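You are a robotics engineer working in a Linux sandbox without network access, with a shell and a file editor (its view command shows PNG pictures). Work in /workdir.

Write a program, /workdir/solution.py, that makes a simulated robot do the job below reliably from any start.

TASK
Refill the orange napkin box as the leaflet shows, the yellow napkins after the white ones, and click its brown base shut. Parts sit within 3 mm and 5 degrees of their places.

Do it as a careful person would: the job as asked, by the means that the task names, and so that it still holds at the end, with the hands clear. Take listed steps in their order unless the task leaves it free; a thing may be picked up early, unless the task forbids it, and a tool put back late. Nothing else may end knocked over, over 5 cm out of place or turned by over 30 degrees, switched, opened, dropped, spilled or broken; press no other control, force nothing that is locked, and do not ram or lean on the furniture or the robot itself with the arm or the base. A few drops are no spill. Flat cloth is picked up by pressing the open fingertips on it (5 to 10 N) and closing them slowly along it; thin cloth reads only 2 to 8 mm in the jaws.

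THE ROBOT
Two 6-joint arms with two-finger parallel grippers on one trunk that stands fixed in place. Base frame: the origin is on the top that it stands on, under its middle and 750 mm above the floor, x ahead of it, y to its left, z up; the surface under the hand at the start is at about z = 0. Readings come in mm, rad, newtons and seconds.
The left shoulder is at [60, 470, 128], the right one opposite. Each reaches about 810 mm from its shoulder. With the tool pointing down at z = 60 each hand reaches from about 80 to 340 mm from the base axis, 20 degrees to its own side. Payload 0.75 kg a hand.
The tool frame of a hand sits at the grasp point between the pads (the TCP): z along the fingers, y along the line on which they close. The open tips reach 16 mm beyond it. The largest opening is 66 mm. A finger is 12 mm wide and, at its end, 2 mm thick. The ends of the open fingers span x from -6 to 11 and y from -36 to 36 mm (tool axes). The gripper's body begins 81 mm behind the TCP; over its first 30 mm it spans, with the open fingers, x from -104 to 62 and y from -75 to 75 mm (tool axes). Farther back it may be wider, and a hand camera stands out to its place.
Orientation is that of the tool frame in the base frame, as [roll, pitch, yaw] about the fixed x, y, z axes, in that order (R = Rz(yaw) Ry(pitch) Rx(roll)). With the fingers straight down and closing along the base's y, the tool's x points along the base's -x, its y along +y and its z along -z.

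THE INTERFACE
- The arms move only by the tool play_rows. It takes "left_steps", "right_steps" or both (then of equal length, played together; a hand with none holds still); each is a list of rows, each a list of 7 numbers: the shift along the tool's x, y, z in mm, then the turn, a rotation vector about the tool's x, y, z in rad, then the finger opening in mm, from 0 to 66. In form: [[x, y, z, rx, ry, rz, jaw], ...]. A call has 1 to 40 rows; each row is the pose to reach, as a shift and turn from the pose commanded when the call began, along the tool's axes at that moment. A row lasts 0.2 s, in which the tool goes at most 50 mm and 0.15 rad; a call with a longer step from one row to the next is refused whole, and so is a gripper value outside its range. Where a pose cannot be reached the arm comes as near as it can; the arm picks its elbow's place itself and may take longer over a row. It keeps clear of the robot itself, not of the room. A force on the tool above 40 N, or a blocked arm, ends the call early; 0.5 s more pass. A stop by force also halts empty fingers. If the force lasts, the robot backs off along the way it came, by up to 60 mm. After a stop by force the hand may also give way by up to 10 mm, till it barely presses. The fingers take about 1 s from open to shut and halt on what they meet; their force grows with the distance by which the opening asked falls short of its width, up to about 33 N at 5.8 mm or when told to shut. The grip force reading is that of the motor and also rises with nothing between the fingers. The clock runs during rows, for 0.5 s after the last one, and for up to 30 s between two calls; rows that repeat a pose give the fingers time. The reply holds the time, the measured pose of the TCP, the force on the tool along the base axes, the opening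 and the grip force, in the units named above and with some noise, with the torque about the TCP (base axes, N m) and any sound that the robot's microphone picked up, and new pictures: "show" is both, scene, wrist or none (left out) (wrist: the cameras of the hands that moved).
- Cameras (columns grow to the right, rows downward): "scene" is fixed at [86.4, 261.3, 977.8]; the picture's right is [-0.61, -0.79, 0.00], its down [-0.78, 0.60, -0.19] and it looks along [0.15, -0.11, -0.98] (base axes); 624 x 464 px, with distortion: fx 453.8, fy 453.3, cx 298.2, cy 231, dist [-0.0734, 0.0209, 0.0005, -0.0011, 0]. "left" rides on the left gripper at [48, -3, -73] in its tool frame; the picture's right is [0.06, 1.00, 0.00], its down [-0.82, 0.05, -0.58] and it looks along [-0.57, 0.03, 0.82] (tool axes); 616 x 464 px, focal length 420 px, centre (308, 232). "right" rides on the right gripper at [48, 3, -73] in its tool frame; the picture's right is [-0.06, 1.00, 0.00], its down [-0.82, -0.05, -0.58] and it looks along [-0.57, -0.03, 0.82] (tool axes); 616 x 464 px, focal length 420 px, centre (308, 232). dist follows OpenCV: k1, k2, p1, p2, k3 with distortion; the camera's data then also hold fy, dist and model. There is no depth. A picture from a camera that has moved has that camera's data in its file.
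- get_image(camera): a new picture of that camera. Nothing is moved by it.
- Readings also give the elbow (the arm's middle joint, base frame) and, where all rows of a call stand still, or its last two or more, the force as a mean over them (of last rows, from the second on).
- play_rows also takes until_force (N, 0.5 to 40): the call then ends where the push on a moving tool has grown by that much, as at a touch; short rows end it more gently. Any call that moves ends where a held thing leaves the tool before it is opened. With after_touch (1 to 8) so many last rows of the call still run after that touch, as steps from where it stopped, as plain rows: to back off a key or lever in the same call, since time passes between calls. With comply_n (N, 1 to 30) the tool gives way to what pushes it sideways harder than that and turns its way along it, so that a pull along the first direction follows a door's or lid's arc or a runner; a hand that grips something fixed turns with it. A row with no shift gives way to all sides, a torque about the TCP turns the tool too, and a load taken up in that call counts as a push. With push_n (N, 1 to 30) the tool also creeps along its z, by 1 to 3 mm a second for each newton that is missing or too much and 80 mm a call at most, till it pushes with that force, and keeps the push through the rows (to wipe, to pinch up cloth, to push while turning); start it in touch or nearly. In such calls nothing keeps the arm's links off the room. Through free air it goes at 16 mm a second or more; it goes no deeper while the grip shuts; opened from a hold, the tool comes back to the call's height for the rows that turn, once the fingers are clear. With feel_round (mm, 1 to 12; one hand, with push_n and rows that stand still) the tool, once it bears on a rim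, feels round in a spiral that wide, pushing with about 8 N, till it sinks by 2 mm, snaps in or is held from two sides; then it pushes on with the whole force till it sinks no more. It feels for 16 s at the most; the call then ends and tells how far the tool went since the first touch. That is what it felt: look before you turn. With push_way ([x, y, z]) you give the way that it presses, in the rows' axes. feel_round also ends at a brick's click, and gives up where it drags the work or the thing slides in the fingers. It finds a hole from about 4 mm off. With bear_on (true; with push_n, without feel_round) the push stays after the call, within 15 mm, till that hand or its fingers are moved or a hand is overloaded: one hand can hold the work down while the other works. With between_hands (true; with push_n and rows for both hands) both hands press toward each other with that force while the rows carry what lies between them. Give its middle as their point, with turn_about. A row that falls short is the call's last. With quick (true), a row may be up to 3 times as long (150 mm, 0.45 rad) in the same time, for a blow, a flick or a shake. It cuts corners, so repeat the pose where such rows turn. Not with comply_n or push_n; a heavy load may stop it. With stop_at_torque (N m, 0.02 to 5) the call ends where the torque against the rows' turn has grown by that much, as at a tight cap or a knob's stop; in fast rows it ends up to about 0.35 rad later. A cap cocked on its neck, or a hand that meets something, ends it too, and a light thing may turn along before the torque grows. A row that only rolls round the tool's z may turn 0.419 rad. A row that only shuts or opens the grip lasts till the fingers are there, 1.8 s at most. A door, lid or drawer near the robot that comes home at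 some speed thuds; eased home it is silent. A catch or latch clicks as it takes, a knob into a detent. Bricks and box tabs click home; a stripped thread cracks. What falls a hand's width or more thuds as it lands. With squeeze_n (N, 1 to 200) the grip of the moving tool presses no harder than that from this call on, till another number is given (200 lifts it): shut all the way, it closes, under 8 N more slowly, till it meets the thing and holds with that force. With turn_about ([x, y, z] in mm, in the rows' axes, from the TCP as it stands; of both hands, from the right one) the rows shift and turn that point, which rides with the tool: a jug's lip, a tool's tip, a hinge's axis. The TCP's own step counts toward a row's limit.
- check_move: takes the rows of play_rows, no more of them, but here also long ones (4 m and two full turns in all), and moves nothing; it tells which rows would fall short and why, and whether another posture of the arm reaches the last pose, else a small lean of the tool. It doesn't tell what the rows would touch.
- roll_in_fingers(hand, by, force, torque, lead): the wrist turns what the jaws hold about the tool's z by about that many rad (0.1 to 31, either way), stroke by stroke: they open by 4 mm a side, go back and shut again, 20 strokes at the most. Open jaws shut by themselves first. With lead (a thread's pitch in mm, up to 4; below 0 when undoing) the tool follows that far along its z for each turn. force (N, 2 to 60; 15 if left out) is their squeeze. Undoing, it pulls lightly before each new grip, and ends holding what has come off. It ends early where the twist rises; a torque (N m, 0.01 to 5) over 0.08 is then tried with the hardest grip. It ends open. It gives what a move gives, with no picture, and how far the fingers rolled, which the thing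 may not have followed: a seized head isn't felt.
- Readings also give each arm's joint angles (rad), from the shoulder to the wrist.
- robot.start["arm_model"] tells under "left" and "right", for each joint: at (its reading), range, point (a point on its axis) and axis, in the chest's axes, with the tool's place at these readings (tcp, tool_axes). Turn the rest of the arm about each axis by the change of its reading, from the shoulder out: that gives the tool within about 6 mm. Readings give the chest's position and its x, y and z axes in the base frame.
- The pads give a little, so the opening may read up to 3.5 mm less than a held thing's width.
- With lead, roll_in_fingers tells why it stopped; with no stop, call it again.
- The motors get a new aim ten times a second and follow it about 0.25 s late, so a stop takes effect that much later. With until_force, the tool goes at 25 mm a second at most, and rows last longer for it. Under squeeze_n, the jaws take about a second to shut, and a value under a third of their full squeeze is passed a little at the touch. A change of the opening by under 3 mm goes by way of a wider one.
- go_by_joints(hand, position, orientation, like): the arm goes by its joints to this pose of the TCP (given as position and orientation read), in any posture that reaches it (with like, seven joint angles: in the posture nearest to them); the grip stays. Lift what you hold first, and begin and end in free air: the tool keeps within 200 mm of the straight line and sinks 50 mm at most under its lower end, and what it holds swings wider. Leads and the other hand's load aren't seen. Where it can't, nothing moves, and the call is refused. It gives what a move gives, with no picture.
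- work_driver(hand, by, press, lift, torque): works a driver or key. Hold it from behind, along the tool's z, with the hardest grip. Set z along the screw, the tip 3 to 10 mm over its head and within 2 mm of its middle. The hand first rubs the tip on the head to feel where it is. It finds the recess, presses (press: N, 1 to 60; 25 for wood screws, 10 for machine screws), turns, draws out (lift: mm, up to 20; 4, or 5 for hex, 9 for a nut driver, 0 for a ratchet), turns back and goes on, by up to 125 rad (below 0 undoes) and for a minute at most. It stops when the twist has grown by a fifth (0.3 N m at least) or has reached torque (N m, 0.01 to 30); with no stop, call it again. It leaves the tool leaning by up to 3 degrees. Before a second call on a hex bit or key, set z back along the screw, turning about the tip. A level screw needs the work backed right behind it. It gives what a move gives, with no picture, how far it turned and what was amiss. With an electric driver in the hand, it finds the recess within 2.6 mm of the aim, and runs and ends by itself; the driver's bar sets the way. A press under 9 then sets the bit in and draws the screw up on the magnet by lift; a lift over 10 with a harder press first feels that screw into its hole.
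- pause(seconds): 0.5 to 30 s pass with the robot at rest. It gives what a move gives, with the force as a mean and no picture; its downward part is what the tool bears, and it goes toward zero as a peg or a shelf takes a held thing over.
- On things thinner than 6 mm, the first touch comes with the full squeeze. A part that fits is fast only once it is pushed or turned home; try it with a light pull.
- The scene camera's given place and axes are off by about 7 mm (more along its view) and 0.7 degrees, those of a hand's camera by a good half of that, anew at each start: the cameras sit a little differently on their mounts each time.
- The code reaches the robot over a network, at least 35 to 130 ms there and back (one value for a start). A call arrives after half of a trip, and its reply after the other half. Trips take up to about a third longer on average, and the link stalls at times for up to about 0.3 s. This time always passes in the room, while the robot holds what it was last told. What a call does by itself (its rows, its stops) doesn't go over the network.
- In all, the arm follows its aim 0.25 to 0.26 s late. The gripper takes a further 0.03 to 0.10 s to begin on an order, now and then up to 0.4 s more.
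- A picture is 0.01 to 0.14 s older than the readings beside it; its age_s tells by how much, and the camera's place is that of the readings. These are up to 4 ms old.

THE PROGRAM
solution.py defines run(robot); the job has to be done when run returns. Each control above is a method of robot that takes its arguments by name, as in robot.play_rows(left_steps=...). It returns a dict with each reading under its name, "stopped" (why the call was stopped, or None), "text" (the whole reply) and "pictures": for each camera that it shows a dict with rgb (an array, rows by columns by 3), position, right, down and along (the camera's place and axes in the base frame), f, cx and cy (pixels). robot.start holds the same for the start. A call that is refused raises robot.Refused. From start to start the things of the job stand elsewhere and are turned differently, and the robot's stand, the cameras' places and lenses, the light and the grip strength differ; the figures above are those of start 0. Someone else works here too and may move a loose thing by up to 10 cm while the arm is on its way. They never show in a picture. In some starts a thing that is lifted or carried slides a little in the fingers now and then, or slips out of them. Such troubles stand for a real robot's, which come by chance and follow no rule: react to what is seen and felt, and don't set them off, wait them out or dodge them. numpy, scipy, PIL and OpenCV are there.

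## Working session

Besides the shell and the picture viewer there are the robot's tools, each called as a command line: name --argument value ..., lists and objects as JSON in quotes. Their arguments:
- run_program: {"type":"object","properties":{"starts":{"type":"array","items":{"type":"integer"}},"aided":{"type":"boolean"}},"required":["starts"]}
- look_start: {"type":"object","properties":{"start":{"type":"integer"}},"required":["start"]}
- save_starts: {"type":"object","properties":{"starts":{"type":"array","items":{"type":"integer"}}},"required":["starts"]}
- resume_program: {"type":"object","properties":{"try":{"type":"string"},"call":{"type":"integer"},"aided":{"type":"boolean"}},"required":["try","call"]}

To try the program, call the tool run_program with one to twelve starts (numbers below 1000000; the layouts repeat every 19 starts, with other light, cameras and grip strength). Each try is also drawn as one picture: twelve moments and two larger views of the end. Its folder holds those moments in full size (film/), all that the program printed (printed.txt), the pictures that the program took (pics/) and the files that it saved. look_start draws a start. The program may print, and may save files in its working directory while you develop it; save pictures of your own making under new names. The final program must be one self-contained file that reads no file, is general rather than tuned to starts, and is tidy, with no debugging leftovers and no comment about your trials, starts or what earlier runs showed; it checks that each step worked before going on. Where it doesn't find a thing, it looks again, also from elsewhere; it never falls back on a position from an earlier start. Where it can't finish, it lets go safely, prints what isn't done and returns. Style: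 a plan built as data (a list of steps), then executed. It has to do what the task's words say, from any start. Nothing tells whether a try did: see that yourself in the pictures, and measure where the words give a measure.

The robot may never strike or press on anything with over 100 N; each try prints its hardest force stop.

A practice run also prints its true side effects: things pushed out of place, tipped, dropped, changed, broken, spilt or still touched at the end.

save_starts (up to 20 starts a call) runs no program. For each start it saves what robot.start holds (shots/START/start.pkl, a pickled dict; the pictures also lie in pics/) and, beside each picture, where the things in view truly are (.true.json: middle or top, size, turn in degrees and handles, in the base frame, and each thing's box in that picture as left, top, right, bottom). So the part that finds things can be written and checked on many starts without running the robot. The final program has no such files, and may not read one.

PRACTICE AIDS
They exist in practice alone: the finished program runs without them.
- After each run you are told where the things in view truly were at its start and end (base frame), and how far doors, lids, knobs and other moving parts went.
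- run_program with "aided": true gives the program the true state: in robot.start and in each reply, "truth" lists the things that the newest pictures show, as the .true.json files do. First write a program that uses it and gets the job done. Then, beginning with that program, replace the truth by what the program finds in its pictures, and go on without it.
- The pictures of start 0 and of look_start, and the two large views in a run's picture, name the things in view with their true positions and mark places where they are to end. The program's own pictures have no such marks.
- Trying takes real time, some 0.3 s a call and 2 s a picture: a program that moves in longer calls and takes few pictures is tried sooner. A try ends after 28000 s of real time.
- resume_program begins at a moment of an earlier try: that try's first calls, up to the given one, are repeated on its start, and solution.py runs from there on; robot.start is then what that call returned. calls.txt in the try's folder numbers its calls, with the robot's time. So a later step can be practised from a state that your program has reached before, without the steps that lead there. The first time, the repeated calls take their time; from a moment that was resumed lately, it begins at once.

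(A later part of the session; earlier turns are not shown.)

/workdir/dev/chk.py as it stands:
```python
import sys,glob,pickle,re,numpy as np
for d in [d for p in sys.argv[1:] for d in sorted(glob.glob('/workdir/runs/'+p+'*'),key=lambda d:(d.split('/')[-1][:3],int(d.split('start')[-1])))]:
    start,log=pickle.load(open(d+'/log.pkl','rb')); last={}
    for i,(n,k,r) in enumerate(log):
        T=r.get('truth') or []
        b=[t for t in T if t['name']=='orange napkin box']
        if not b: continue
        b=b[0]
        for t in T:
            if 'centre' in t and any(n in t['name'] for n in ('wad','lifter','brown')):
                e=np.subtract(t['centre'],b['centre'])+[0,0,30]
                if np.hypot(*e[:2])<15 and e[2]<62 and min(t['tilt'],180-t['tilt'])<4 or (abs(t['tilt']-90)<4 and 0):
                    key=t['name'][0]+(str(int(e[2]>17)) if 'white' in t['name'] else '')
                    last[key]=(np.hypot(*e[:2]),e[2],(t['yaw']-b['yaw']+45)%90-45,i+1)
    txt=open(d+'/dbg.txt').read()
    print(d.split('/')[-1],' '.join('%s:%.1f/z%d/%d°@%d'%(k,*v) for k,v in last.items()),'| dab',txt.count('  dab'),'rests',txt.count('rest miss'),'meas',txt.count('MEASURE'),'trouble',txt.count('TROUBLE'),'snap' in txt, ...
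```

run_program --starts '[16,17,18,33,34,20]' --aided true

```text
start 16: the program ran to its end; ended at 387 s after 214 calls; force stops 0; side effects: none; picture: runs/018_start16/film.png
truly, at the start (base frame, mm): orange napkin box middle [334.0, -40.0, 30.0], turned -82.0 degrees; white napkin wad middle [325.0, 484.0, 61.0], turned -92.0 degrees; white napkin wad middle [322.0, 436.0, 61.0], turned -92.0 degrees; yellow napkin wad middle [319.0, 389.0, 61.0], turned -92.0 degrees; lifter plate middle [275.0, 283.0, 15.0], turned -80.0 degrees; brown snap base middle [303.0, 153.0, 36.0], turned -94.0 degrees; open paper napkin middle [340.0, -480.0, 1.0], its own corners [[243.0, -368.0, 0.0], [228.0, -577.0, 0.0], [437.0, -592.0, 0.0], [452.0, -383.0, 0.0]], 100% lying open; spray bottle middle [590.0, -560.0, 135.0], turned 110.0 degrees; sponge middle [560.0, -410.0, 16.0]; standing paper napkin middle [349.0, -240.0, 90.0], its own corners [[348.0, -208.0, 40.0], [353.0, -272.0, 40.0], [355.0, -282.0, 138.0], [342.0, -198.0, 138.0]], 8% lying open; full napkin box middle [350.0, -240.0, 35.0], turned -82.0 degrees; boxed napkin stack middle [350.0, -240.0, 22.0]; full napkin box base middle [350.0, -240.0, 7.0], turned -82.0 degrees; pepper shaker middle [580.0, -270.0, 44.0], turned -90.0 degrees; refill board middle [312.0, 295.0, 19.0], turned -94.0 degrees; salt shaker middle [570.0, -200.0, 44.0], turned -90.0 degrees
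truly, at the end (base frame, mm): orange napkin box middle [338.0, -38.0, 30.0], turned -81.0 degrees; lifter plate middle [338.0, -38.0, 51.0], turned -81.0 degrees; brown snap base middle [338.0, -38.0, 58.0], turned -81.0 degrees; standing paper napkin middle [349.0, -240.0, 90.0], its own corners [[348.0, -208.0, 40.0], [353.0, -272.0, 40.0], [355.0, -282.0, 138.0], [342.0, -198.0, 138.0]], 8% lying open; open paper napkin middle [340.0, -480.0, 1.0], its own corners [[243.0, -368.0, 0.0], [228.0, -577.0, 0.0], [437.0, -592.0, 0.0], [452.0, -383.0, 0.0]], 100% lying open; refill board middle [312.0, 295.0, 19.0], turned -94.0 degrees; full napkin box middle [350.0, -240.0, 35.0], turned -82.0 degrees; boxed napkin stack middle [350.0, -240.0, 22.0]; full napkin box base middle [350.0, -240.0, 7.0], turned -82.0 degrees; napkin box base middle [474.0, 459.0, 7.0], turned -87.0 degrees; napkin wrapper middle [288.0, 738.0, 19.0]; napkin stack middle [285.0, 746.0, 17.0]; sponge middle [560.0, -410.0, 16.0]; spray bottle middle [590.0, -560.0, 135.0], turned 110.0 degrees; pepper shaker middle [580.0, -270.0, 44.0], turned -90.0 degrees
The box is refilled and its base is shut.

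start 17: the program ran to its end; ended at 379 s after 209 calls; force stops 0; side effects: none; picture: runs/018_start17/film.png
truly, at the start (base frame, mm): orange napkin box middle [224.0, -131.0, 30.0], turned 79.0 degrees; white napkin wad middle [285.0, 410.0, 61.0], turned -93.0 degrees; white napkin wad middle [283.0, 362.0, 61.0], turned -93.0 degrees; yellow napkin wad middle [281.0, 314.0, 61.0], turned -93.0 degrees; lifter plate middle [278.0, 199.0, 15.0], turned -108.0 degrees; brown snap base middle [270.0, 78.0, 36.0], turned -93.0 degrees; napkin box leaflet middle [503.0, 24.0, 133.0], turned -90.0 degrees; refill board middle [277.0, 220.0, 19.0], turned -93.0 degrees; napkin box base middle [443.0, 370.0, 7.0], turned -87.0 degrees; standing paper napkin middle [299.0, -290.0, 90.0], its own corners [[298.0, -258.0, 40.0], [303.0, -322.0, 40.0], [305.0, -332.0, 138.0], [292.0, -248.0, 138.0]], 8% lying open; full napkin box middle [300.0, -290.0, 35.0], turned -82.0 degrees; boxed napkin stack middle [300.0, -290.0, 22.0]; salt shaker middle [520.0, -250.0, 44.0], turned -90.0 degrees; full napkin box base middle [300.0, -290.0, 7.0], turned -82.0 degrees; napkin box middle [601.0, 353.0, 30.0], turned -94.0 degrees; pepper shaker middle [530.0, -320.0, 44.0], turned -90.0 degrees
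truly, at the end (base frame, mm): orange napkin box middle [226.0, -132.0, 30.0], turned 79.0 degrees; lifter plate middle [227.0, -133.0, 51.0], turned -101.0 degrees; brown snap base middle [226.0, -132.0, 58.0], turned -101.0 degrees; standing paper napkin middle [299.0, -290.0, 90.0], its own corners [[298.0, -258.0, 40.0], [303.0, -322.0, 40.0], [305.0, -332.0, 138.0], [292.0, -248.0, 138.0]], 8% lying open; full napkin box middle [300.0, -290.0, 35.0], turned -82.0 degrees; boxed napkin stack middle [300.0, -290.0, 22.0]; open paper napkin middle [290.0, -530.0, 1.0], its own corners [[193.0, -418.0, 0.0], [178.0, -627.0, 0.0], [387.0, -642.0, 0.0], [402.0, -433.0, 0.0]], 100% lying open; full napkin box base middle [300.0, -290.0, 7.0], turned -82.0 degrees; refill board middle [280.0, 236.0, 19.0], turned -93.0 degrees; napkin box base middle [443.0, 370.0, 7.0], turned -87.0 degrees; napkin wrapper middle [238.0, 688.0, 19.0]; napkin stack middle [235.0, 696.0, 17.0]; sponge middle [510.0, -460.0, 16.0]; pepper shaker middle [530.0, -320.0, 44.0], turned -90.0 degrees; spray bottle middle [540.0, -610.0, 135.0], turned 110.0 degrees; salt shaker middle [520.0, -250.0, 44.0], turned -90.0 degrees
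The box is refilled and its base is shut.

start 18: the program ran to its end; ended at 366 s after 202 calls; force stops 0; side effects: none; picture: runs/018_start18/film.png
truly, at the start (base frame, mm): orange napkin box middle [268.0, -55.0, 30.0], turned -38.0 degrees; white napkin wad middle [327.0, 476.0, 61.0], turned -94.0 degrees; white napkin wad middle [324.0, 428.0, 61.0], turned -94.0 degrees; yellow napkin wad middle [322.0, 380.0, 61.0], turned -94.0 degrees; lifter plate middle [340.0, 259.0, 15.0], turned 68.0 degrees; brown snap base middle [310.0, 144.0, 36.0], turned -93.0 degrees; standing paper napkin middle [349.0, -240.0, 90.0], its own corners [[348.0, -208.0, 40.0], [353.0, -272.0, 40.0], [355.0, -282.0, 138.0], [342.0, -198.0, 138.0]], 8% lying open; full napkin box middle [350.0, -240.0, 35.0], turned -82.0 degrees; napkin box leaflet middle [556.0, 125.0, 133.0], turned -95.0 degrees; full napkin box base middle [350.0, -240.0, 7.0], turned -82.0 degrees; refill board middle [317.0, 286.0, 19.0], turned -93.0 degrees; salt shaker middle [570.0, -200.0, 44.0], turned -90.0 degrees; napkin box base middle [490.0, 471.0, 7.0], turned -93.0 degrees; pepper shaker middle [580.0, -270.0, 44.0], turned -90.0 degrees
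truly, at the end (base frame, mm): orange napkin box middle [271.0, -52.0, 30.0], turned -37.0 degrees; brown snap base middle [271.0, -52.0, 58.0], turned -127.0 degrees; standing paper napkin middle [349.0, -240.0, 90.0], its own corners [[348.0, -208.0, 40.0], [353.0, -272.0, 40.0], [355.0, -282.0, 138.0], [342.0, -198.0, 138.0]], 8% lying open; open paper napkin middle [340.0, -480.0, 1.0], its own corners [[243.0, -368.0, 0.0], [228.0, -577.0, 0.0], [437.0, -592.0, 0.0], [452.0, -383.0, 0.0]], 100% lying open; refill board middle [317.0, 286.0, 19.0], turned -93.0 degrees; full napkin box middle [350.0, -240.0, 35.0], turned -82.0 degrees; boxed napkin stack middle [350.0, -240.0, 22.0]; full napkin box base middle [350.0, -240.0, 7.0], turned -82.0 degrees; napkin box base middle [490.0, 471.0, 7.0], turned -93.0 degrees; napkin wrapper middle [288.0, 738.0, 19.0]; napkin stack middle [285.0, 746.0, 17.0]; sponge middle [560.0, -410.0, 16.0]; spray bottle middle [590.0, -560.0, 135.0], turned 110.0 degrees; pepper shaker middle [580.0, -270.0, 44.0], turned -90.0 degrees
The box is refilled and its base is shut.

start 33: the program ran to its end; ended at 574 s after 304 calls; force stops 0; side effects: none; picture: runs/018_start33/film.png
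truly, at the start (base frame, mm): orange napkin box middle [339.0, -72.0, 30.0], turned 67.0 degrees; white napkin wad middle [317.0, 455.0, 61.0], turned -90.0 degrees; white napkin wad middle [318.0, 407.0, 61.0], turned -90.0 degrees; yellow napkin wad middle [318.0, 359.0, 61.0], turned -90.0 degrees; lifter plate middle [341.0, 245.0, 15.0], turned 143.0 degrees; brown snap base middle [321.0, 123.0, 36.0], turned -89.0 degrees; refill board middle [320.0, 265.0, 19.0], turned -89.0 degrees; standing paper napkin middle [349.0, -240.0, 90.0], its own corners [[348.0, -208.0, 40.0], [353.0, -272.0, 40.0], [355.0, -282.0, 138.0], [342.0, -198.0, 138.0]], 8% lying open; napkin box leaflet middle [537.0, 100.0, 133.0], turned -89.0 degrees; full napkin box middle [350.0, -240.0, 35.0], turned -82.0 degrees; full napkin box base middle [350.0, -240.0, 7.0], turned -82.0 degrees; napkin box base middle [489.0, 540.0, 7.0], turned -110.0 degrees; salt shaker middle [570.0, -200.0, 44.0], turned -90.0 degrees; napkin box middle [627.0, 463.0, 30.0], turned -117.0 degrees
truly, at the end (base frame, mm): orange napkin box middle [348.0, -56.0, 30.0], turned 69.0 degrees; brown snap base middle [348.0, -56.0, 58.0], turned -110.0 degrees; standing paper napkin middle [349.0, -240.0, 90.0], its own corners [[348.0, -208.0, 40.0], [353.0, -272.0, 40.0], [355.0, -282.0, 138.0], [342.0, -198.0, 138.0]], 8% lying open; full napkin box middle [350.0, -240.0, 35.0], turned -82.0 degrees; full napkin box base middle [350.0, -240.0, 7.0], turned -82.0 degrees; salt shaker middle [570.0, -200.0, 44.0], turned -90.0 degrees; pepper shaker middle [580.0, -270.0, 44.0], turned -90.0 degrees; refill board middle [320.0, 265.0, 19.0], turned -89.0 degrees; napkin box leaflet middle [537.0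, 100.0, 133.0], turned -89.0 degrees; napkin box base middle [489.0, 540.0, 7.0], turned -110.0 degrees; napkin wrapper middle [288.0, 738.0, 19.0]; napkin stack middle [285.0, 746.0, 17.0]
click the base shut: the base did not snap in
click the base shut: the box is no longer where it was
click the base shut: the box is no longer where it was
click the base shut: the box is no longer where it was
Not done: click the base shut; move the hands clear

start 34: the program ran to its end; ended at 439 s after 231 calls; force stops 0; side effects: none; picture: runs/018_start34/film.png
truly, at the start (base frame, mm): orange napkin box middle [254.0, -29.0, 30.0], turned -100.0 degrees; white napkin wad middle [325.0, 481.0, 61.0], turned -93.0 degrees; white napkin wad middle [323.0, 433.0, 61.0], turned -93.0 degrees; yellow napkin wad middle [321.0, 385.0, 61.0], turned -93.0 degrees; lifter plate middle [337.0, 293.0, 15.0], turned -66.0 degrees; brown snap base middle [313.0, 150.0, 36.0], turned -92.0 degrees; open paper napkin middle [340.0, -480.0, 1.0], its own corners [[243.0, -368.0, 0.0], [228.0, -577.0, 0.0], [437.0, -592.0, 0.0], [452.0, -383.0, 0.0]], 100% lying open; spray bottle middle [590.0, -560.0, 135.0], turned 110.0 degrees; spray bottle trigger middle [603.0, -594.0, 225.0], turned to -0.0 degrees (shut 0.0, open 20.0); sponge middle [560.0, -410.0, 16.0]; standing paper napkin middle [349.0, -240.0, 90.0], its own corners [[348.0, -208.0, 40.0], [353.0, -272.0, 40.0], [355.0, -282.0, 138.0], [342.0, -198.0, 138.0]], 8% lying open; full napkin box middle [350.0, -240.0, 35.0], turned -82.0 degrees; boxed napkin stack middle [350.0, -240.0, 22.0]; full napkin box base middle [350.0, -240.0, 7.0], turned -82.0 degrees; pepper shaker middle [580.0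, -270.0, 44.0], turned -90.0 degrees; refill board middle [318.0, 291.0, 19.0], turned -92.0 degrees
truly, at the end (base frame, mm): orange napkin box middle [255.0, -31.0, 30.0], turned -99.0 degrees; lifter plate middle [257.0, -31.0, 51.0], turned -99.0 degrees; brown snap base middle [255.0, -31.0, 58.0], turned -99.0 degrees; standing paper napkin middle [349.0, -240.0, 90.0], its own corners [[348.0, -208.0, 40.0], [353.0, -272.0, 40.0], [355.0, -282.0, 138.0], [342.0, -198.0, 138.0]], 8% lying open; open paper napkin middle [340.0, -480.0, 1.0], its own corners [[243.0, -368.0, 0.0], [228.0, -577.0, 0.0], [437.0, -592.0, 0.0], [452.0, -383.0, 0.0]], 100% lying open; refill board middle [318.0, 291.0, 19.0], turned -92.0 degrees; full napkin box middle [350.0, -240.0, 35.0], turned -82.0 degrees; boxed napkin stack middle [350.0, -240.0, 22.0]; full napkin box base middle [350.0, -240.0, 7.0], turned -82.0 degrees; napkin box base middle [495.0, 433.0, 7.0], turned -86.0 degrees; napkin wrapper middle [288.0, 738.0, 19.0]; spray bottle trigger middle [603.0, -594.0, 225.0], turned to -0.0 degrees (shut 0.0, open 20.0); napkin stack middle [285.0, 746.0, 17.0]; sponge middle [560.0, -410.0, 16.0]; spray bottle middle [590.0, -560.0, 135.0], turned 110.0 degrees; pepper shaker middle [580.0, -270.0, 44.0], turned -90.0 degrees
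truly, parts that move: spray bottle trigger turns from 0 (shut) to 20 (open) degrees: -0 at the start, -0 to -0 on the way, -0 at the end
The box is refilled and its base is shut.

start 20: the program ran to its end; ended at 489 s after 257 calls; force stops 0; side effects: none; picture: runs/018_start20/film.png
truly, at the start (base frame, mm): orange napkin box middle [273.0, -48.0, 30.0], turned -103.0 degrees; white napkin wad middle [271.0, 496.0, 61.0], turned -94.0 degrees; white napkin wad middle [269.0, 448.0, 61.0], turned -94.0 degrees; yellow napkin wad middle [265.0, 400.0, 61.0], turned -94.0 degrees; lifter plate middle [290.0, 279.0, 15.0], turned 156.0 degrees; brown snap base middle [252.0, 165.0, 36.0], turned -93.0 degrees; spray bottle middle [540.0, -560.0, 135.0], turned 110.0 degrees; sponge middle [510.0, -410.0, 16.0]; open paper napkin middle [290.0, -480.0, 1.0], its own corners [[193.0, -368.0, 0.0], [178.0, -577.0, 0.0], [387.0, -592.0, 0.0], [402.0, -383.0, 0.0]], 100% lying open; napkin box base middle [442.0, 490.0, 7.0], turned -98.0 degrees; standing paper napkin middle [299.0, -240.0, 90.0], its own corners [[298.0, -208.0, 40.0], [303.0, -272.0, 40.0], [305.0, -282.0, 138.0], [292.0, -198.0, 138.0]], 8% lying open; refill board middle [260.0, 306.0, 19.0], turned -93.0 degrees; full napkin box middle [300.0, -240.0, 35.0], turned -82.0 degrees; full napkin box base middle [300.0, -240.0, 7.0], turned -82.0 degrees; napkin box middle [593.0, 443.0, 30.0], turned -105.0 degrees; salt shaker middle [520.0, -200.0, 44.0], turned -90.0 degrees
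truly, at the end (base frame, mm): orange napkin box middle [279.0, -53.0, 30.0], turned -102.0 degrees; lifter plate middle [280.0, -52.0, 51.0], turned 78.0 degrees; brown snap base middle [279.0, -53.0, 58.0], turned -102.0 degrees; standing paper napkin middle [299.0, -240.0, 90.0], its own corners [[298.0, -208.0, 40.0], [303.0, -272.0, 40.0], [305.0, -282.0, 138.0], [292.0, -198.0, 138.0]], 8% lying open; open paper napkin middle [290.0, -480.0, 1.0], its own corners [[193.0, -368.0, 0.0], [178.0, -577.0, 0.0], [387.0, -592.0, 0.0], [402.0, -383.0, 0.0]], 100% lying open; refill board middle [260.0, 306.0, 19.0], turned -93.0 degrees; full napkin box middle [300.0, -240.0, 35.0], turned -82.0 degrees; boxed napkin stack middle [300.0, -240.0, 22.0]; napkin box base middle [442.0, 490.0, 7.0], turned -98.0 degrees; full napkin box base middle [300.0, -240.0, 7.0], turned -82.0 degrees; spray bottle middle [540.0, -560.0, 135.0], turned 110.0 degrees; sponge middle [510.0, -410.0, 16.0]; napkin wrapper middle [238.0, 738.0, 19.0]; napkin stack middle [235.0, 746.0, 17.0]; pepper shaker middle [530.0, -270.0, 44.0], turned -90.0 degrees; napkin box middle [593.0, 443.0, 30.0], turned -105.0 degrees
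The box is refilled and its base is shut.
```

```bash
cd /workdir && python3 dev/chk.py 018; ls runs | tail -20; wc -l src/*.py
```

```text
018_start16 w0:1.0/z9/0°@214 w1:1.0/z23/0°@214 y:2.2/z37/-1°@214 l:0.0/z51/0°@214 b:0.0/z58/0°@214 | dab 3 rests 8 meas 9 trouble 0 True False
018_start17 w0:1.0/z9/0°@209 w1:1.0/z23/0°@209 y:2.0/z37/0°@209 l:1.4/z51/0°@209 b:0.0/z58/0°@209 | dab 2 rests 6 meas 8 trouble 0 True False
018_start18 w0:1.4/z9/0°@202 w1:1.0/z23/0°@202 y:1.0/z37/0°@202 l:0.0/z51/0°@202 b:0.0/z58/0°@202 | dab 3 rests 4 meas 9 trouble 0 True False
018_start20 w0:3.0/z9/0°@257 w1:1.0/z23/1°@257 y:1.4/z37/0°@257 l:1.4/z51/0°@257 b:0.0/z58/0°@257 | dab 3 rests 9 meas 13 trouble 0 True False
018_start33 w0:2.8/z9/0°@250 w1:3.0/z23/1°@250 y:1.4/z37/0°@250 l:1.4/z51/0°@250 b:0.0/z58/1°@304 | dab 4 rests 4 meas 14 trouble 4 True False
018_start34 w0:1.4/z9/0°@231 w1:1.4/z23/0°@231 y:1.4/z37/-1°@231 l:2.0/z51/0°@231 b:0.0/z58/0°@231 | dab 3 rests 5 meas 12 trouble 0 True False
015_start8
015_start9
016_start0
016_start11
016_start3
016_start4
016_start8
016_start9
017_start12
017_start13
017_start14
017_start15
017_start5
017_start7
018_start16
018_start17
018_start18
018_start20
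018_start33
018_start34
  100 src/10_geometry.py
  264 src/20_vision.py
   47 src/30_things.py
  283 src/40_arm.py
   65 src/45_routes.py
  314 src/50_job.py
  227 src/60_parts.py
   48 src/70_plan.py
 1348 total
```

```bash
cd /workdir && cat src/10_geometry.py src/20_vision.py
```

```text
"""Refill the orange napkin box: two white wads, the yellow wad, the lifter plate, then the snap base.

The left hand carries the parts. The right hand's camera watches them against the box, so every
placement is steered by what is seen and not by the arms' own readings. Lengths are in mm.
"""
import cv2
import numpy as np
from scipy.spatial.transform import Rotation

X, Y, Z = np.eye(3)
DEG = np.pi / 180


class Trouble(Exception):
    """A step did not work out."""


# ---------------------------------------------------------------- poses

def unit(v):
    v = np.asarray(v, float)
    return v / (np.linalg.norm(v, axis=-1, keepdims=True) + 1e-12)


def turn(vector):
    return cv2.Rodrigues(np.asarray(vector, float))[0]


def turn_of(R):
    return Rotation.from_matrix(R).as_rotvec()


def pose(R=None, p=(0, 0, 0)):
    T = np.eye(4)
    T[:3, :3] = np.eye(3) if R is None else R
    T[:3, 3] = p
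    return T


def shift(x=0.0, y=0.0, z=0.0):
    return pose(p=(x, y, z))


def spin(axis, angle):
    return pose(turn(axis * angle))


def inv(T):
    return pose(T[:3, :3].T, -T[:3, :3].T @ T[:3, 3])


def place(T, points):
    return np.asarray(points, float) @ T[:3, :3].T + T[:3, 3]


def gap(A, B):
    """Shift and rotation vector that take pose B to pose A."""
    return np.r_[A[:3, 3] - B[:3, 3], turn_of(A[:3, :3] @ B[:3, :3].T)]


def nudged(T, d):
    return pose(turn(d[3:]) @ T[:3, :3], T[:3, 3] + d[:3])


def axes(z, x):
    z = unit(z)
    x = unit(x - z * np.dot(x, z))
    return np.column_stack([x, np.cross(z, x), z])


def heading(angle):
    return np.array([np.cos(angle), np.sin(angle), 0.0])


def yaw_of(T):
    return np.arctan2(T[1, 0], T[0, 0])


def level(x, y, z, yaw):
    return pose(turn(Z * yaw), (x, y, z))


def tilt_of(T):
    return np.arccos(np.clip(T[2, 2], -1, 1))


def levelled(T):
    """The nearest level pose."""
    return pose(turn(np.cross(T[:3, 2], Z) / np.sinc(tilt_of(T) / np.pi)) @ T[:3, :3], T[:3, 3])


def quarters(T):
    return [T @ spin(Z, k * np.pi / 2) for k in range(4)]


def squared_to(T, yaw):
    """The pose of a square thing, turned by quarters so that its x axis is nearest to that yaw."""
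    return T @ spin(Z, np.round((yaw - yaw_of(T)) / (np.pi / 2)) * np.pi / 2)


# ---------------------------------------------------------------- pictures

def band(x, a, b, c, d):
    return np.clip(np.minimum((x - a) / (b - a), (d - x) / (d - c)), 0, 1)


# Soft colour classes over log(red / green), log(green / blue) and brightness.
TONES = {
    'orange': lambda a, b, v: band(a + np.maximum(v - 150, 0) / 700, .36, .48, 1.4, 1.7) * band(b, .1, .25, 3, 4),
    'brown': lambda a, b, v: band(a, .1, .18, .42, .5) * band(a - b, 0, .07, .3, .4),
    'yellow': lambda a, b, v: band(a, -.1, 0, .33, .45) * band(b - a, .25, .45, 3, 4),
    'white': lambda a, b, v: (band(a, -.2, -.1, .22, .38) * band(b, -.3, -.2, .35, .55)
                              * band(v, 30, 70, 300, 400)),
    'pale': lambda a, b, v: (band(a, -.13, -.08, .08, .14) * band(b, -.2, -.13, .08, .16)
                             * band(v, 45, 85, 300, 400)),
    'dark': lambda a, b, v: (band(a, -.25, -.15, .12, .22) * band(b, -.3, -.2, .15, .3)
                             * band(v, -9, -1, 90, 140)),
}


def sample(image, uv):
    uv = np.asarray(uv, np.float32)
    grid = uv.reshape(len(uv), -1, 2)
    out = cv2.remap(image, grid[..., 0], grid[..., 1], cv2.INTER_LINEAR, borderMode=cv2.BORDER_REPLICATE)
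    return out.reshape(uv.shape[:-1] + image.shape[2:])


class View:
    """A picture with its camera. `grey` is the camera's colour cast, `mask` hides the own fingers."""

    def __init__(self, picture, grey=None):
        R = np.column_stack([picture['right'], picture['down'], picture['along']])
        self.pose = pose(Rotation.from_matrix(R).as_matrix(), picture['position'])
        self.f = np.array([picture['f'], picture.get('fy', picture['f'])])
        self.centre = np.array([picture['cx'], picture['cy']])
        self.dist = np.asarray(picture.get('dist', np.zeros(5)), float)
        self.raw = picture['rgb']  #D
        self.rgb = cv2.GaussianBlur(picture['rgb'].astype(np.float32), (0, 0), .7)
        self.height, self.width = self.rgb.shape[:2]
        logs = np.log(self.rgb + 6)
        a, b = logs[..., 0] - logs[..., 1], logs[..., 1] - logs[..., 2]
        self.bright = self.rgb.max(2)
        if grey is None:
            plain = (np.abs(a) < .2) & (np.abs(b) < .3) & (self.bright > 45) & (self.bright < 200)
            grey = float(np.median(a[plain])), float(np.median(b[plain]))
        self.grey, self.a, self.b = grey, a - grey[0], b - grey[1]
        self.mask = np.zeros((self.height, self.width), bool)
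        self.cache = {}

    @property
    def eye(self):
        return self.pose[:3, 3]

    def tone(self, name):
        if name not in self.cache:
            self.cache[name] = TONES[name](self.a, self.b, self.bright).astype(np.float32)
        return self.cache[name]

    def project(self, points):
        c = place(inv(self.pose), points)
        x = c[..., :2] / np.maximum(c[..., 2:], 1)
        if self.dist.any():
            k1, k2, p1, p2, k3 = self.dist
            u, v, r = x[..., :1], x[..., 1:], np.minimum((x * x).sum(-1, keepdims=True), 2)
            x = x * (1 + r * (k1 + r * (k2 + r * k3))) + np.concatenate(
                [2 * p1 * u * v + p2 * (r + 2 * u * u), p1 * (r + 2 * v * v) + 2 * p2 * u * v], -1)
        return x * self.f + self.centre

    def shows(self, uv):
        seen = (uv > 3).all(1) & (uv[:, 0] < self.width - 4) & (uv[:, 1] < self.height - 4)
        px = uv[seen].round().astype(int)
        seen[seen] = ~self.mask[px[:, 1], px[:, 0]]
        return seen

    def edge_maps(self, tone):
        """Half-size maps, for 16 edge directions, of outlines of that colour and of edges within it."""
        if (tone, 'edges') not in self.cache:
            gx, gy = cv2.Sobel(self.rgb, -1, 1, 0) / 4, cv2.Sobel(self.rgb, -1, 0, 1) / 4
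            xx, xy, yy = (gx * gx).sum(2), (gx * gy).sum(2), (gy * gy).sum(2)
            full = np.sqrt(xx + yy) + 1e-3
            strength = full / (full + 4 + .08 * self.bright) * ~self.mask
            maps = []
            for angle in np.arange(16) * np.pi / 8:
                c, s = float(np.cos(angle)), float(np.sin(angle))
                share = (xx * c * c + 2 * xy * c * s + yy * s * s) / (full * full)
                inner, outer = (cv2.warpAffine(self.tone(tone), np.float32([[1, 0, d * c], [0, 1, d * s]]),
                                               (self.width, self.height)) for d in (2.5, -2.5))
                edge = strength * share * share * share * inner
                maps.append([cv2.GaussianBlur(cv2.dilate(m, np.ones((5, 5))), (0, 0), 1.5)[::2, ::2]
                             for m in (edge * (1 - .85 * outer), edge)])
            self.cache[tone, 'edges'] = np.array(maps, np.float32)
        return self.cache[tone, 'edges']


# ---------------------------------------------------------------- shapes, and fitting them to pictures

# Kinds of edges: the thing's colour lies only inside, at least inside, only outside, or outside a brighter ridge.
OUTLINE, CREASE, SPOT, RIDGE = range(4)


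class Shape:
    """Points along a thing's edges (with the normals of the faces that meet there) and its solid blocks."""

    def __init__(self, tone):
        self.tone, self.rows, self.solids = tone, np.zeros((0, 14)), []

    def add(self, point, along, face1, face2, radius=0.0, kind=OUTLINE):
        self.rows = np.vstack([self.rows, np.r_[point, along, face1, face2, radius, kind]])

    def block(self, half, low, high, top=None, bottom=None, corner=None, kind=OUTLINE):
        """A square block; top, bottom and corner are the radii of those edges (None leaves them out)."""
        span = np.linspace(3.5 - half, half - 3.5, int(half / 2))
        for quarter in range(4):
            out = heading(quarter * np.pi / 2)
            along = np.cross(Z, out)
            for radius, z, face in ((top, high, Z), (bottom, low, -Z)):
                for u in span if radius is not None else ():
                    self.add(out * half + along * u + Z * z - (out + face) * radius, along, out, face,
                             radius, kind)
            for z in np.arange(low + 3, high - 2, 4) if corner is not None else ():
                self.add((out + along) * (half - corner) + Z * z, Z, out, along, corner, kind)
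        self.solids.append(((-half, -half, low), (half, half, high)))
        return self

    def ridges(self, out, spots, z, side=1, yaw=0.0):
        """Four straight ridges, a quarter turn apart, that far out from the middle."""
        for quarter in range(4):
            way = heading(yaw + quarter * np.pi / 2)
            for u in spots:
                self.add(way * out + np.cross(Z, way) * u + Z * z, np.cross(Z, way), side * way, Z, 0, RIDGE)
        return self

    def circle(self, middle, radius, count, kind, side=1):
        for angle in np.arange(count) * 2 * np.pi / count:
            out = heading(angle)
            self.add(np.add(middle, out * radius), np.cross(Z, out), side * out, Z, 0, kind)
        return self


def behind(points, eye, solids, T, margin=0.0):
    """Which points are hidden from the eye by blocks that stand at pose T."""
    points = place(inv(T), points)
    ray = place(inv(T), eye) - points + 1e-9
    hidden = np.zeros(len(points), bool)
    for low, high in solids:
        a, b = (np.subtract(low, margin) - points) / ray, (np.add(high, margin) - points) / ray
        hidden |= np.maximum(np.minimum(a, b).max(1), 0) < np.minimum(np.maximum(a, b).min(1), 1)
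    return hidden


def visible_edges(view, shape, T, others=()):
    """The shape's edge points that show: their kinds, places, pixels and outward directions in the picture."""
    rows = shape.rows
    points, radius, kind = place(T, rows[:, :3]), rows[:, 12:13], rows[:, 13]
    along, face1, face2 = (rows[:, k:k + 3] @ T[:3, :3].T for k in (3, 6, 9))
    sight = unit(view.eye - points)
    front1, front2 = (face1 * sight).sum(1) > 0, (face2 * sight).sum(1) > 0
    rim = (front1 != front2)[:, None]
    out = unit(np.cross(along, sight))
    out *= np.sign((out * np.where(rim, face1 + face2, face1)).sum(1))[:, None]
    points = points + np.where(rim, out, unit(face1 + face2)) * radius
    keep = np.where(kind == RIDGE, front1 & front2, rim[:, 0] | ((kind != OUTLINE) & front2))
    keep &= ~behind(points + (face1 + face2) * (.3 + .45 * radius), view.eye, shape.solids, T)
    for solids, where in others:
        keep &= ~behind(points, view.eye, solids, where, 1.2)
    uv = view.project(points)
    normal = unit((view.project(points + along) - uv)[:, ::-1] * [1, -1])
    normal *= np.sign(((view.project(points + out) - uv) * normal).sum(1))[:, None]
    keep &= view.shows(uv)
    return kind[keep], points[keep], uv[keep], normal[keep]


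def nearest_edges(view, tone, kind, uv, normal, reach):
    """For each point, how many pixels outward the best matching edge lies, and how clear it is."""
    steps = np.arange(-reach - 3, reach + 4)
    line = uv[:, None] + steps[:, None] * normal[:, None]
    aside = normal[:, None, ::-1] * [1, -1]
    colour = (sample(view.rgb, line - aside) + sample(view.rgb, line + aside)) / 2
    slope = np.linalg.norm(colour[:, 2:] - colour[:, :-2], axis=2)
    before, here, after = slope[:, 1:-3], slope[:, 2:-2], slope[:, 3:-1]
    match = sample(view.tone(tone), line)
    inner, outer = match[:, :-6], match[:, 6:]
    match = np.choose(kind.astype(int)[:, None], [inner * (1 - .85 * outer), inner, outer * (1 - .85 * inner),
                                                  outer * (colour[:, 2:-4] - colour[:, 4:-2]).sum(2).clip(0, 1)])
    score = here / (here + 4 + .08 * colour[:, 3:-3].max(2)) * match * ((here >= before) & (here > after))
    steps = steps[3:-3]
    best = np.arange(len(uv)), (score * np.exp(-.6 * (steps / reach) ** 2)).argmax(1)
    bend = np.minimum(before[best] - 2 * here[best] + after[best], -1e-6)
    return steps[best[1]] + np.clip(.5 * (before[best] - after[best]) / bend, -.5, .5), score[best]


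class Fit:
    """A pose, the share of the shape's visible edges that the picture confirms, and how many those are."""

    def __init__(self, T, share=0.0, count=0.0):
        self.T, self.share, self.count = T, share, count

    @property
    def merit(self):
        return self.share * self.count / (self.count + 12)


def refine(view, shape, T, doubt, others=(), prior=None, reaches=(9, 6, 4, 3, 2, 2)):
    """Pull a pose onto the picture's edges; `doubt` (3 shifts, 3 turns) ties it to the prior pose."""
    prior, tie = T if prior is None else prior, np.diag(1 / np.square(doubt))
    for reach in reaches:
        kind, points, uv, normal = visible_edges(view, shape, T, others)
        if len(uv) < 10:
            return Fit(T)
        offset, score = nearest_edges(view, shape.tone, kind, uv, normal, reach)
        clear = np.clip((score - .15) / .35, 0, 1)
        G = np.stack([((view.project(points + a / 10) - uv) * normal).sum(1) * 10 for a in (X, Y, Z)], 1)
        J, step, pull = np.hstack([G, np.cross(points - T[:3, 3], G)]), np.zeros(6), tie @ gap(prior, T)
        for width in np.array([1, .5, .3, .25]) * reach:
            weighted = J.T * (clear / (1 + ((offset - J @ step) / width) ** 2) ** 2)
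            step = np.linalg.solve(weighted @ J + tie, weighted @ offset + pull)
        T = nudged(T, step)
    confirmed = clear * (np.abs(offset - J @ step) < 1)
    fit = Fit(T, confirmed.mean(), confirmed.sum())
    fit.dots = uv + normal * (J @ step)[:, None], confirmed  #D
    return fit


def slide(view, shape, guesses, pixels, others=()):
    """Slide each guessed outline over the picture; gives the poses where they match best, best first."""
    r = int(pixels / 2)
    maps = np.pad(view.edge_maps(shape.tone), ((0, 0), (0, 0), (r, r), (r, r)))
    found = []
    for T in guesses:
        kind, _, uv, normal = visible_edges(view, shape, T, others)
        if len(uv) < 20:
            continue
        sector = (np.round(np.arctan2(normal[:, 1], normal[:, 0]) * 8 / np.pi) + 8 * (kind >= SPOT)) % 16
        votes = np.zeros((2 * r + 1, 2 * r + 1), np.float32)
        for (x, y), k, inner in zip((uv / 2).round().astype(int), sector.astype(int), kind % 2):
            votes += maps[k, int(inner), y:y + 2 * r + 1, x:x + 2 * r + 1]
        y, x = np.unravel_index(votes.argmax(), votes.shape)
        c = place(inv(view.pose), T[:3, 3])
        aside = np.r_[2 * (np.array([x, y]) - r) / view.f * c[2], 0]
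        found.append((votes[y, x] / (len(uv) + 15), pose(T[:3, :3], T[:3, 3] + view.pose[:3, :3] @ aside), T))
    return [(T, guess) for _, T, guess in sorted(found, key=lambda f: -f[0])]


def locate(view, shape, guesses, pixels, doubt, others=(), tries=4):
    fits = [refine(view, shape, T, doubt, others, guess)
            for T, guess in slide(view, shape, guesses, pixels, others)[:tries]]
    best = max(fits, key=lambda f: f.merit, default=Fit(guesses[0]))
    dbg_fit(view, shape, best)  #D
    return best



def around(T, lifts=(0,), yaws=(0,), tilts=(0,)):
    return [nudged(T, np.r_[0, 0, z, a * DEG, b * DEG, yaw * DEG])
            for z in lifts for yaw in yaws for a in tilts for b in tilts]


def hunt(view, shape, middle, reach, doubt):
    """Search for a level thing of any yaw within `reach` (x, y) of a point at its height."""
    cell = np.linalg.norm(middle - view.eye) / 6
    xs, ys = (np.linspace(-r, r, 2 * int(np.ceil(r / cell)) + 1)[1::2] for r in reach)
    guesses = [level(*(middle + [x, y, 0]), yaw * DEG) for x in xs for y in ys for yaw in range(0, 90, 9)]
    return locate(view, shape, guesses, view.f[0] / 5, doubt, tries=8)
```

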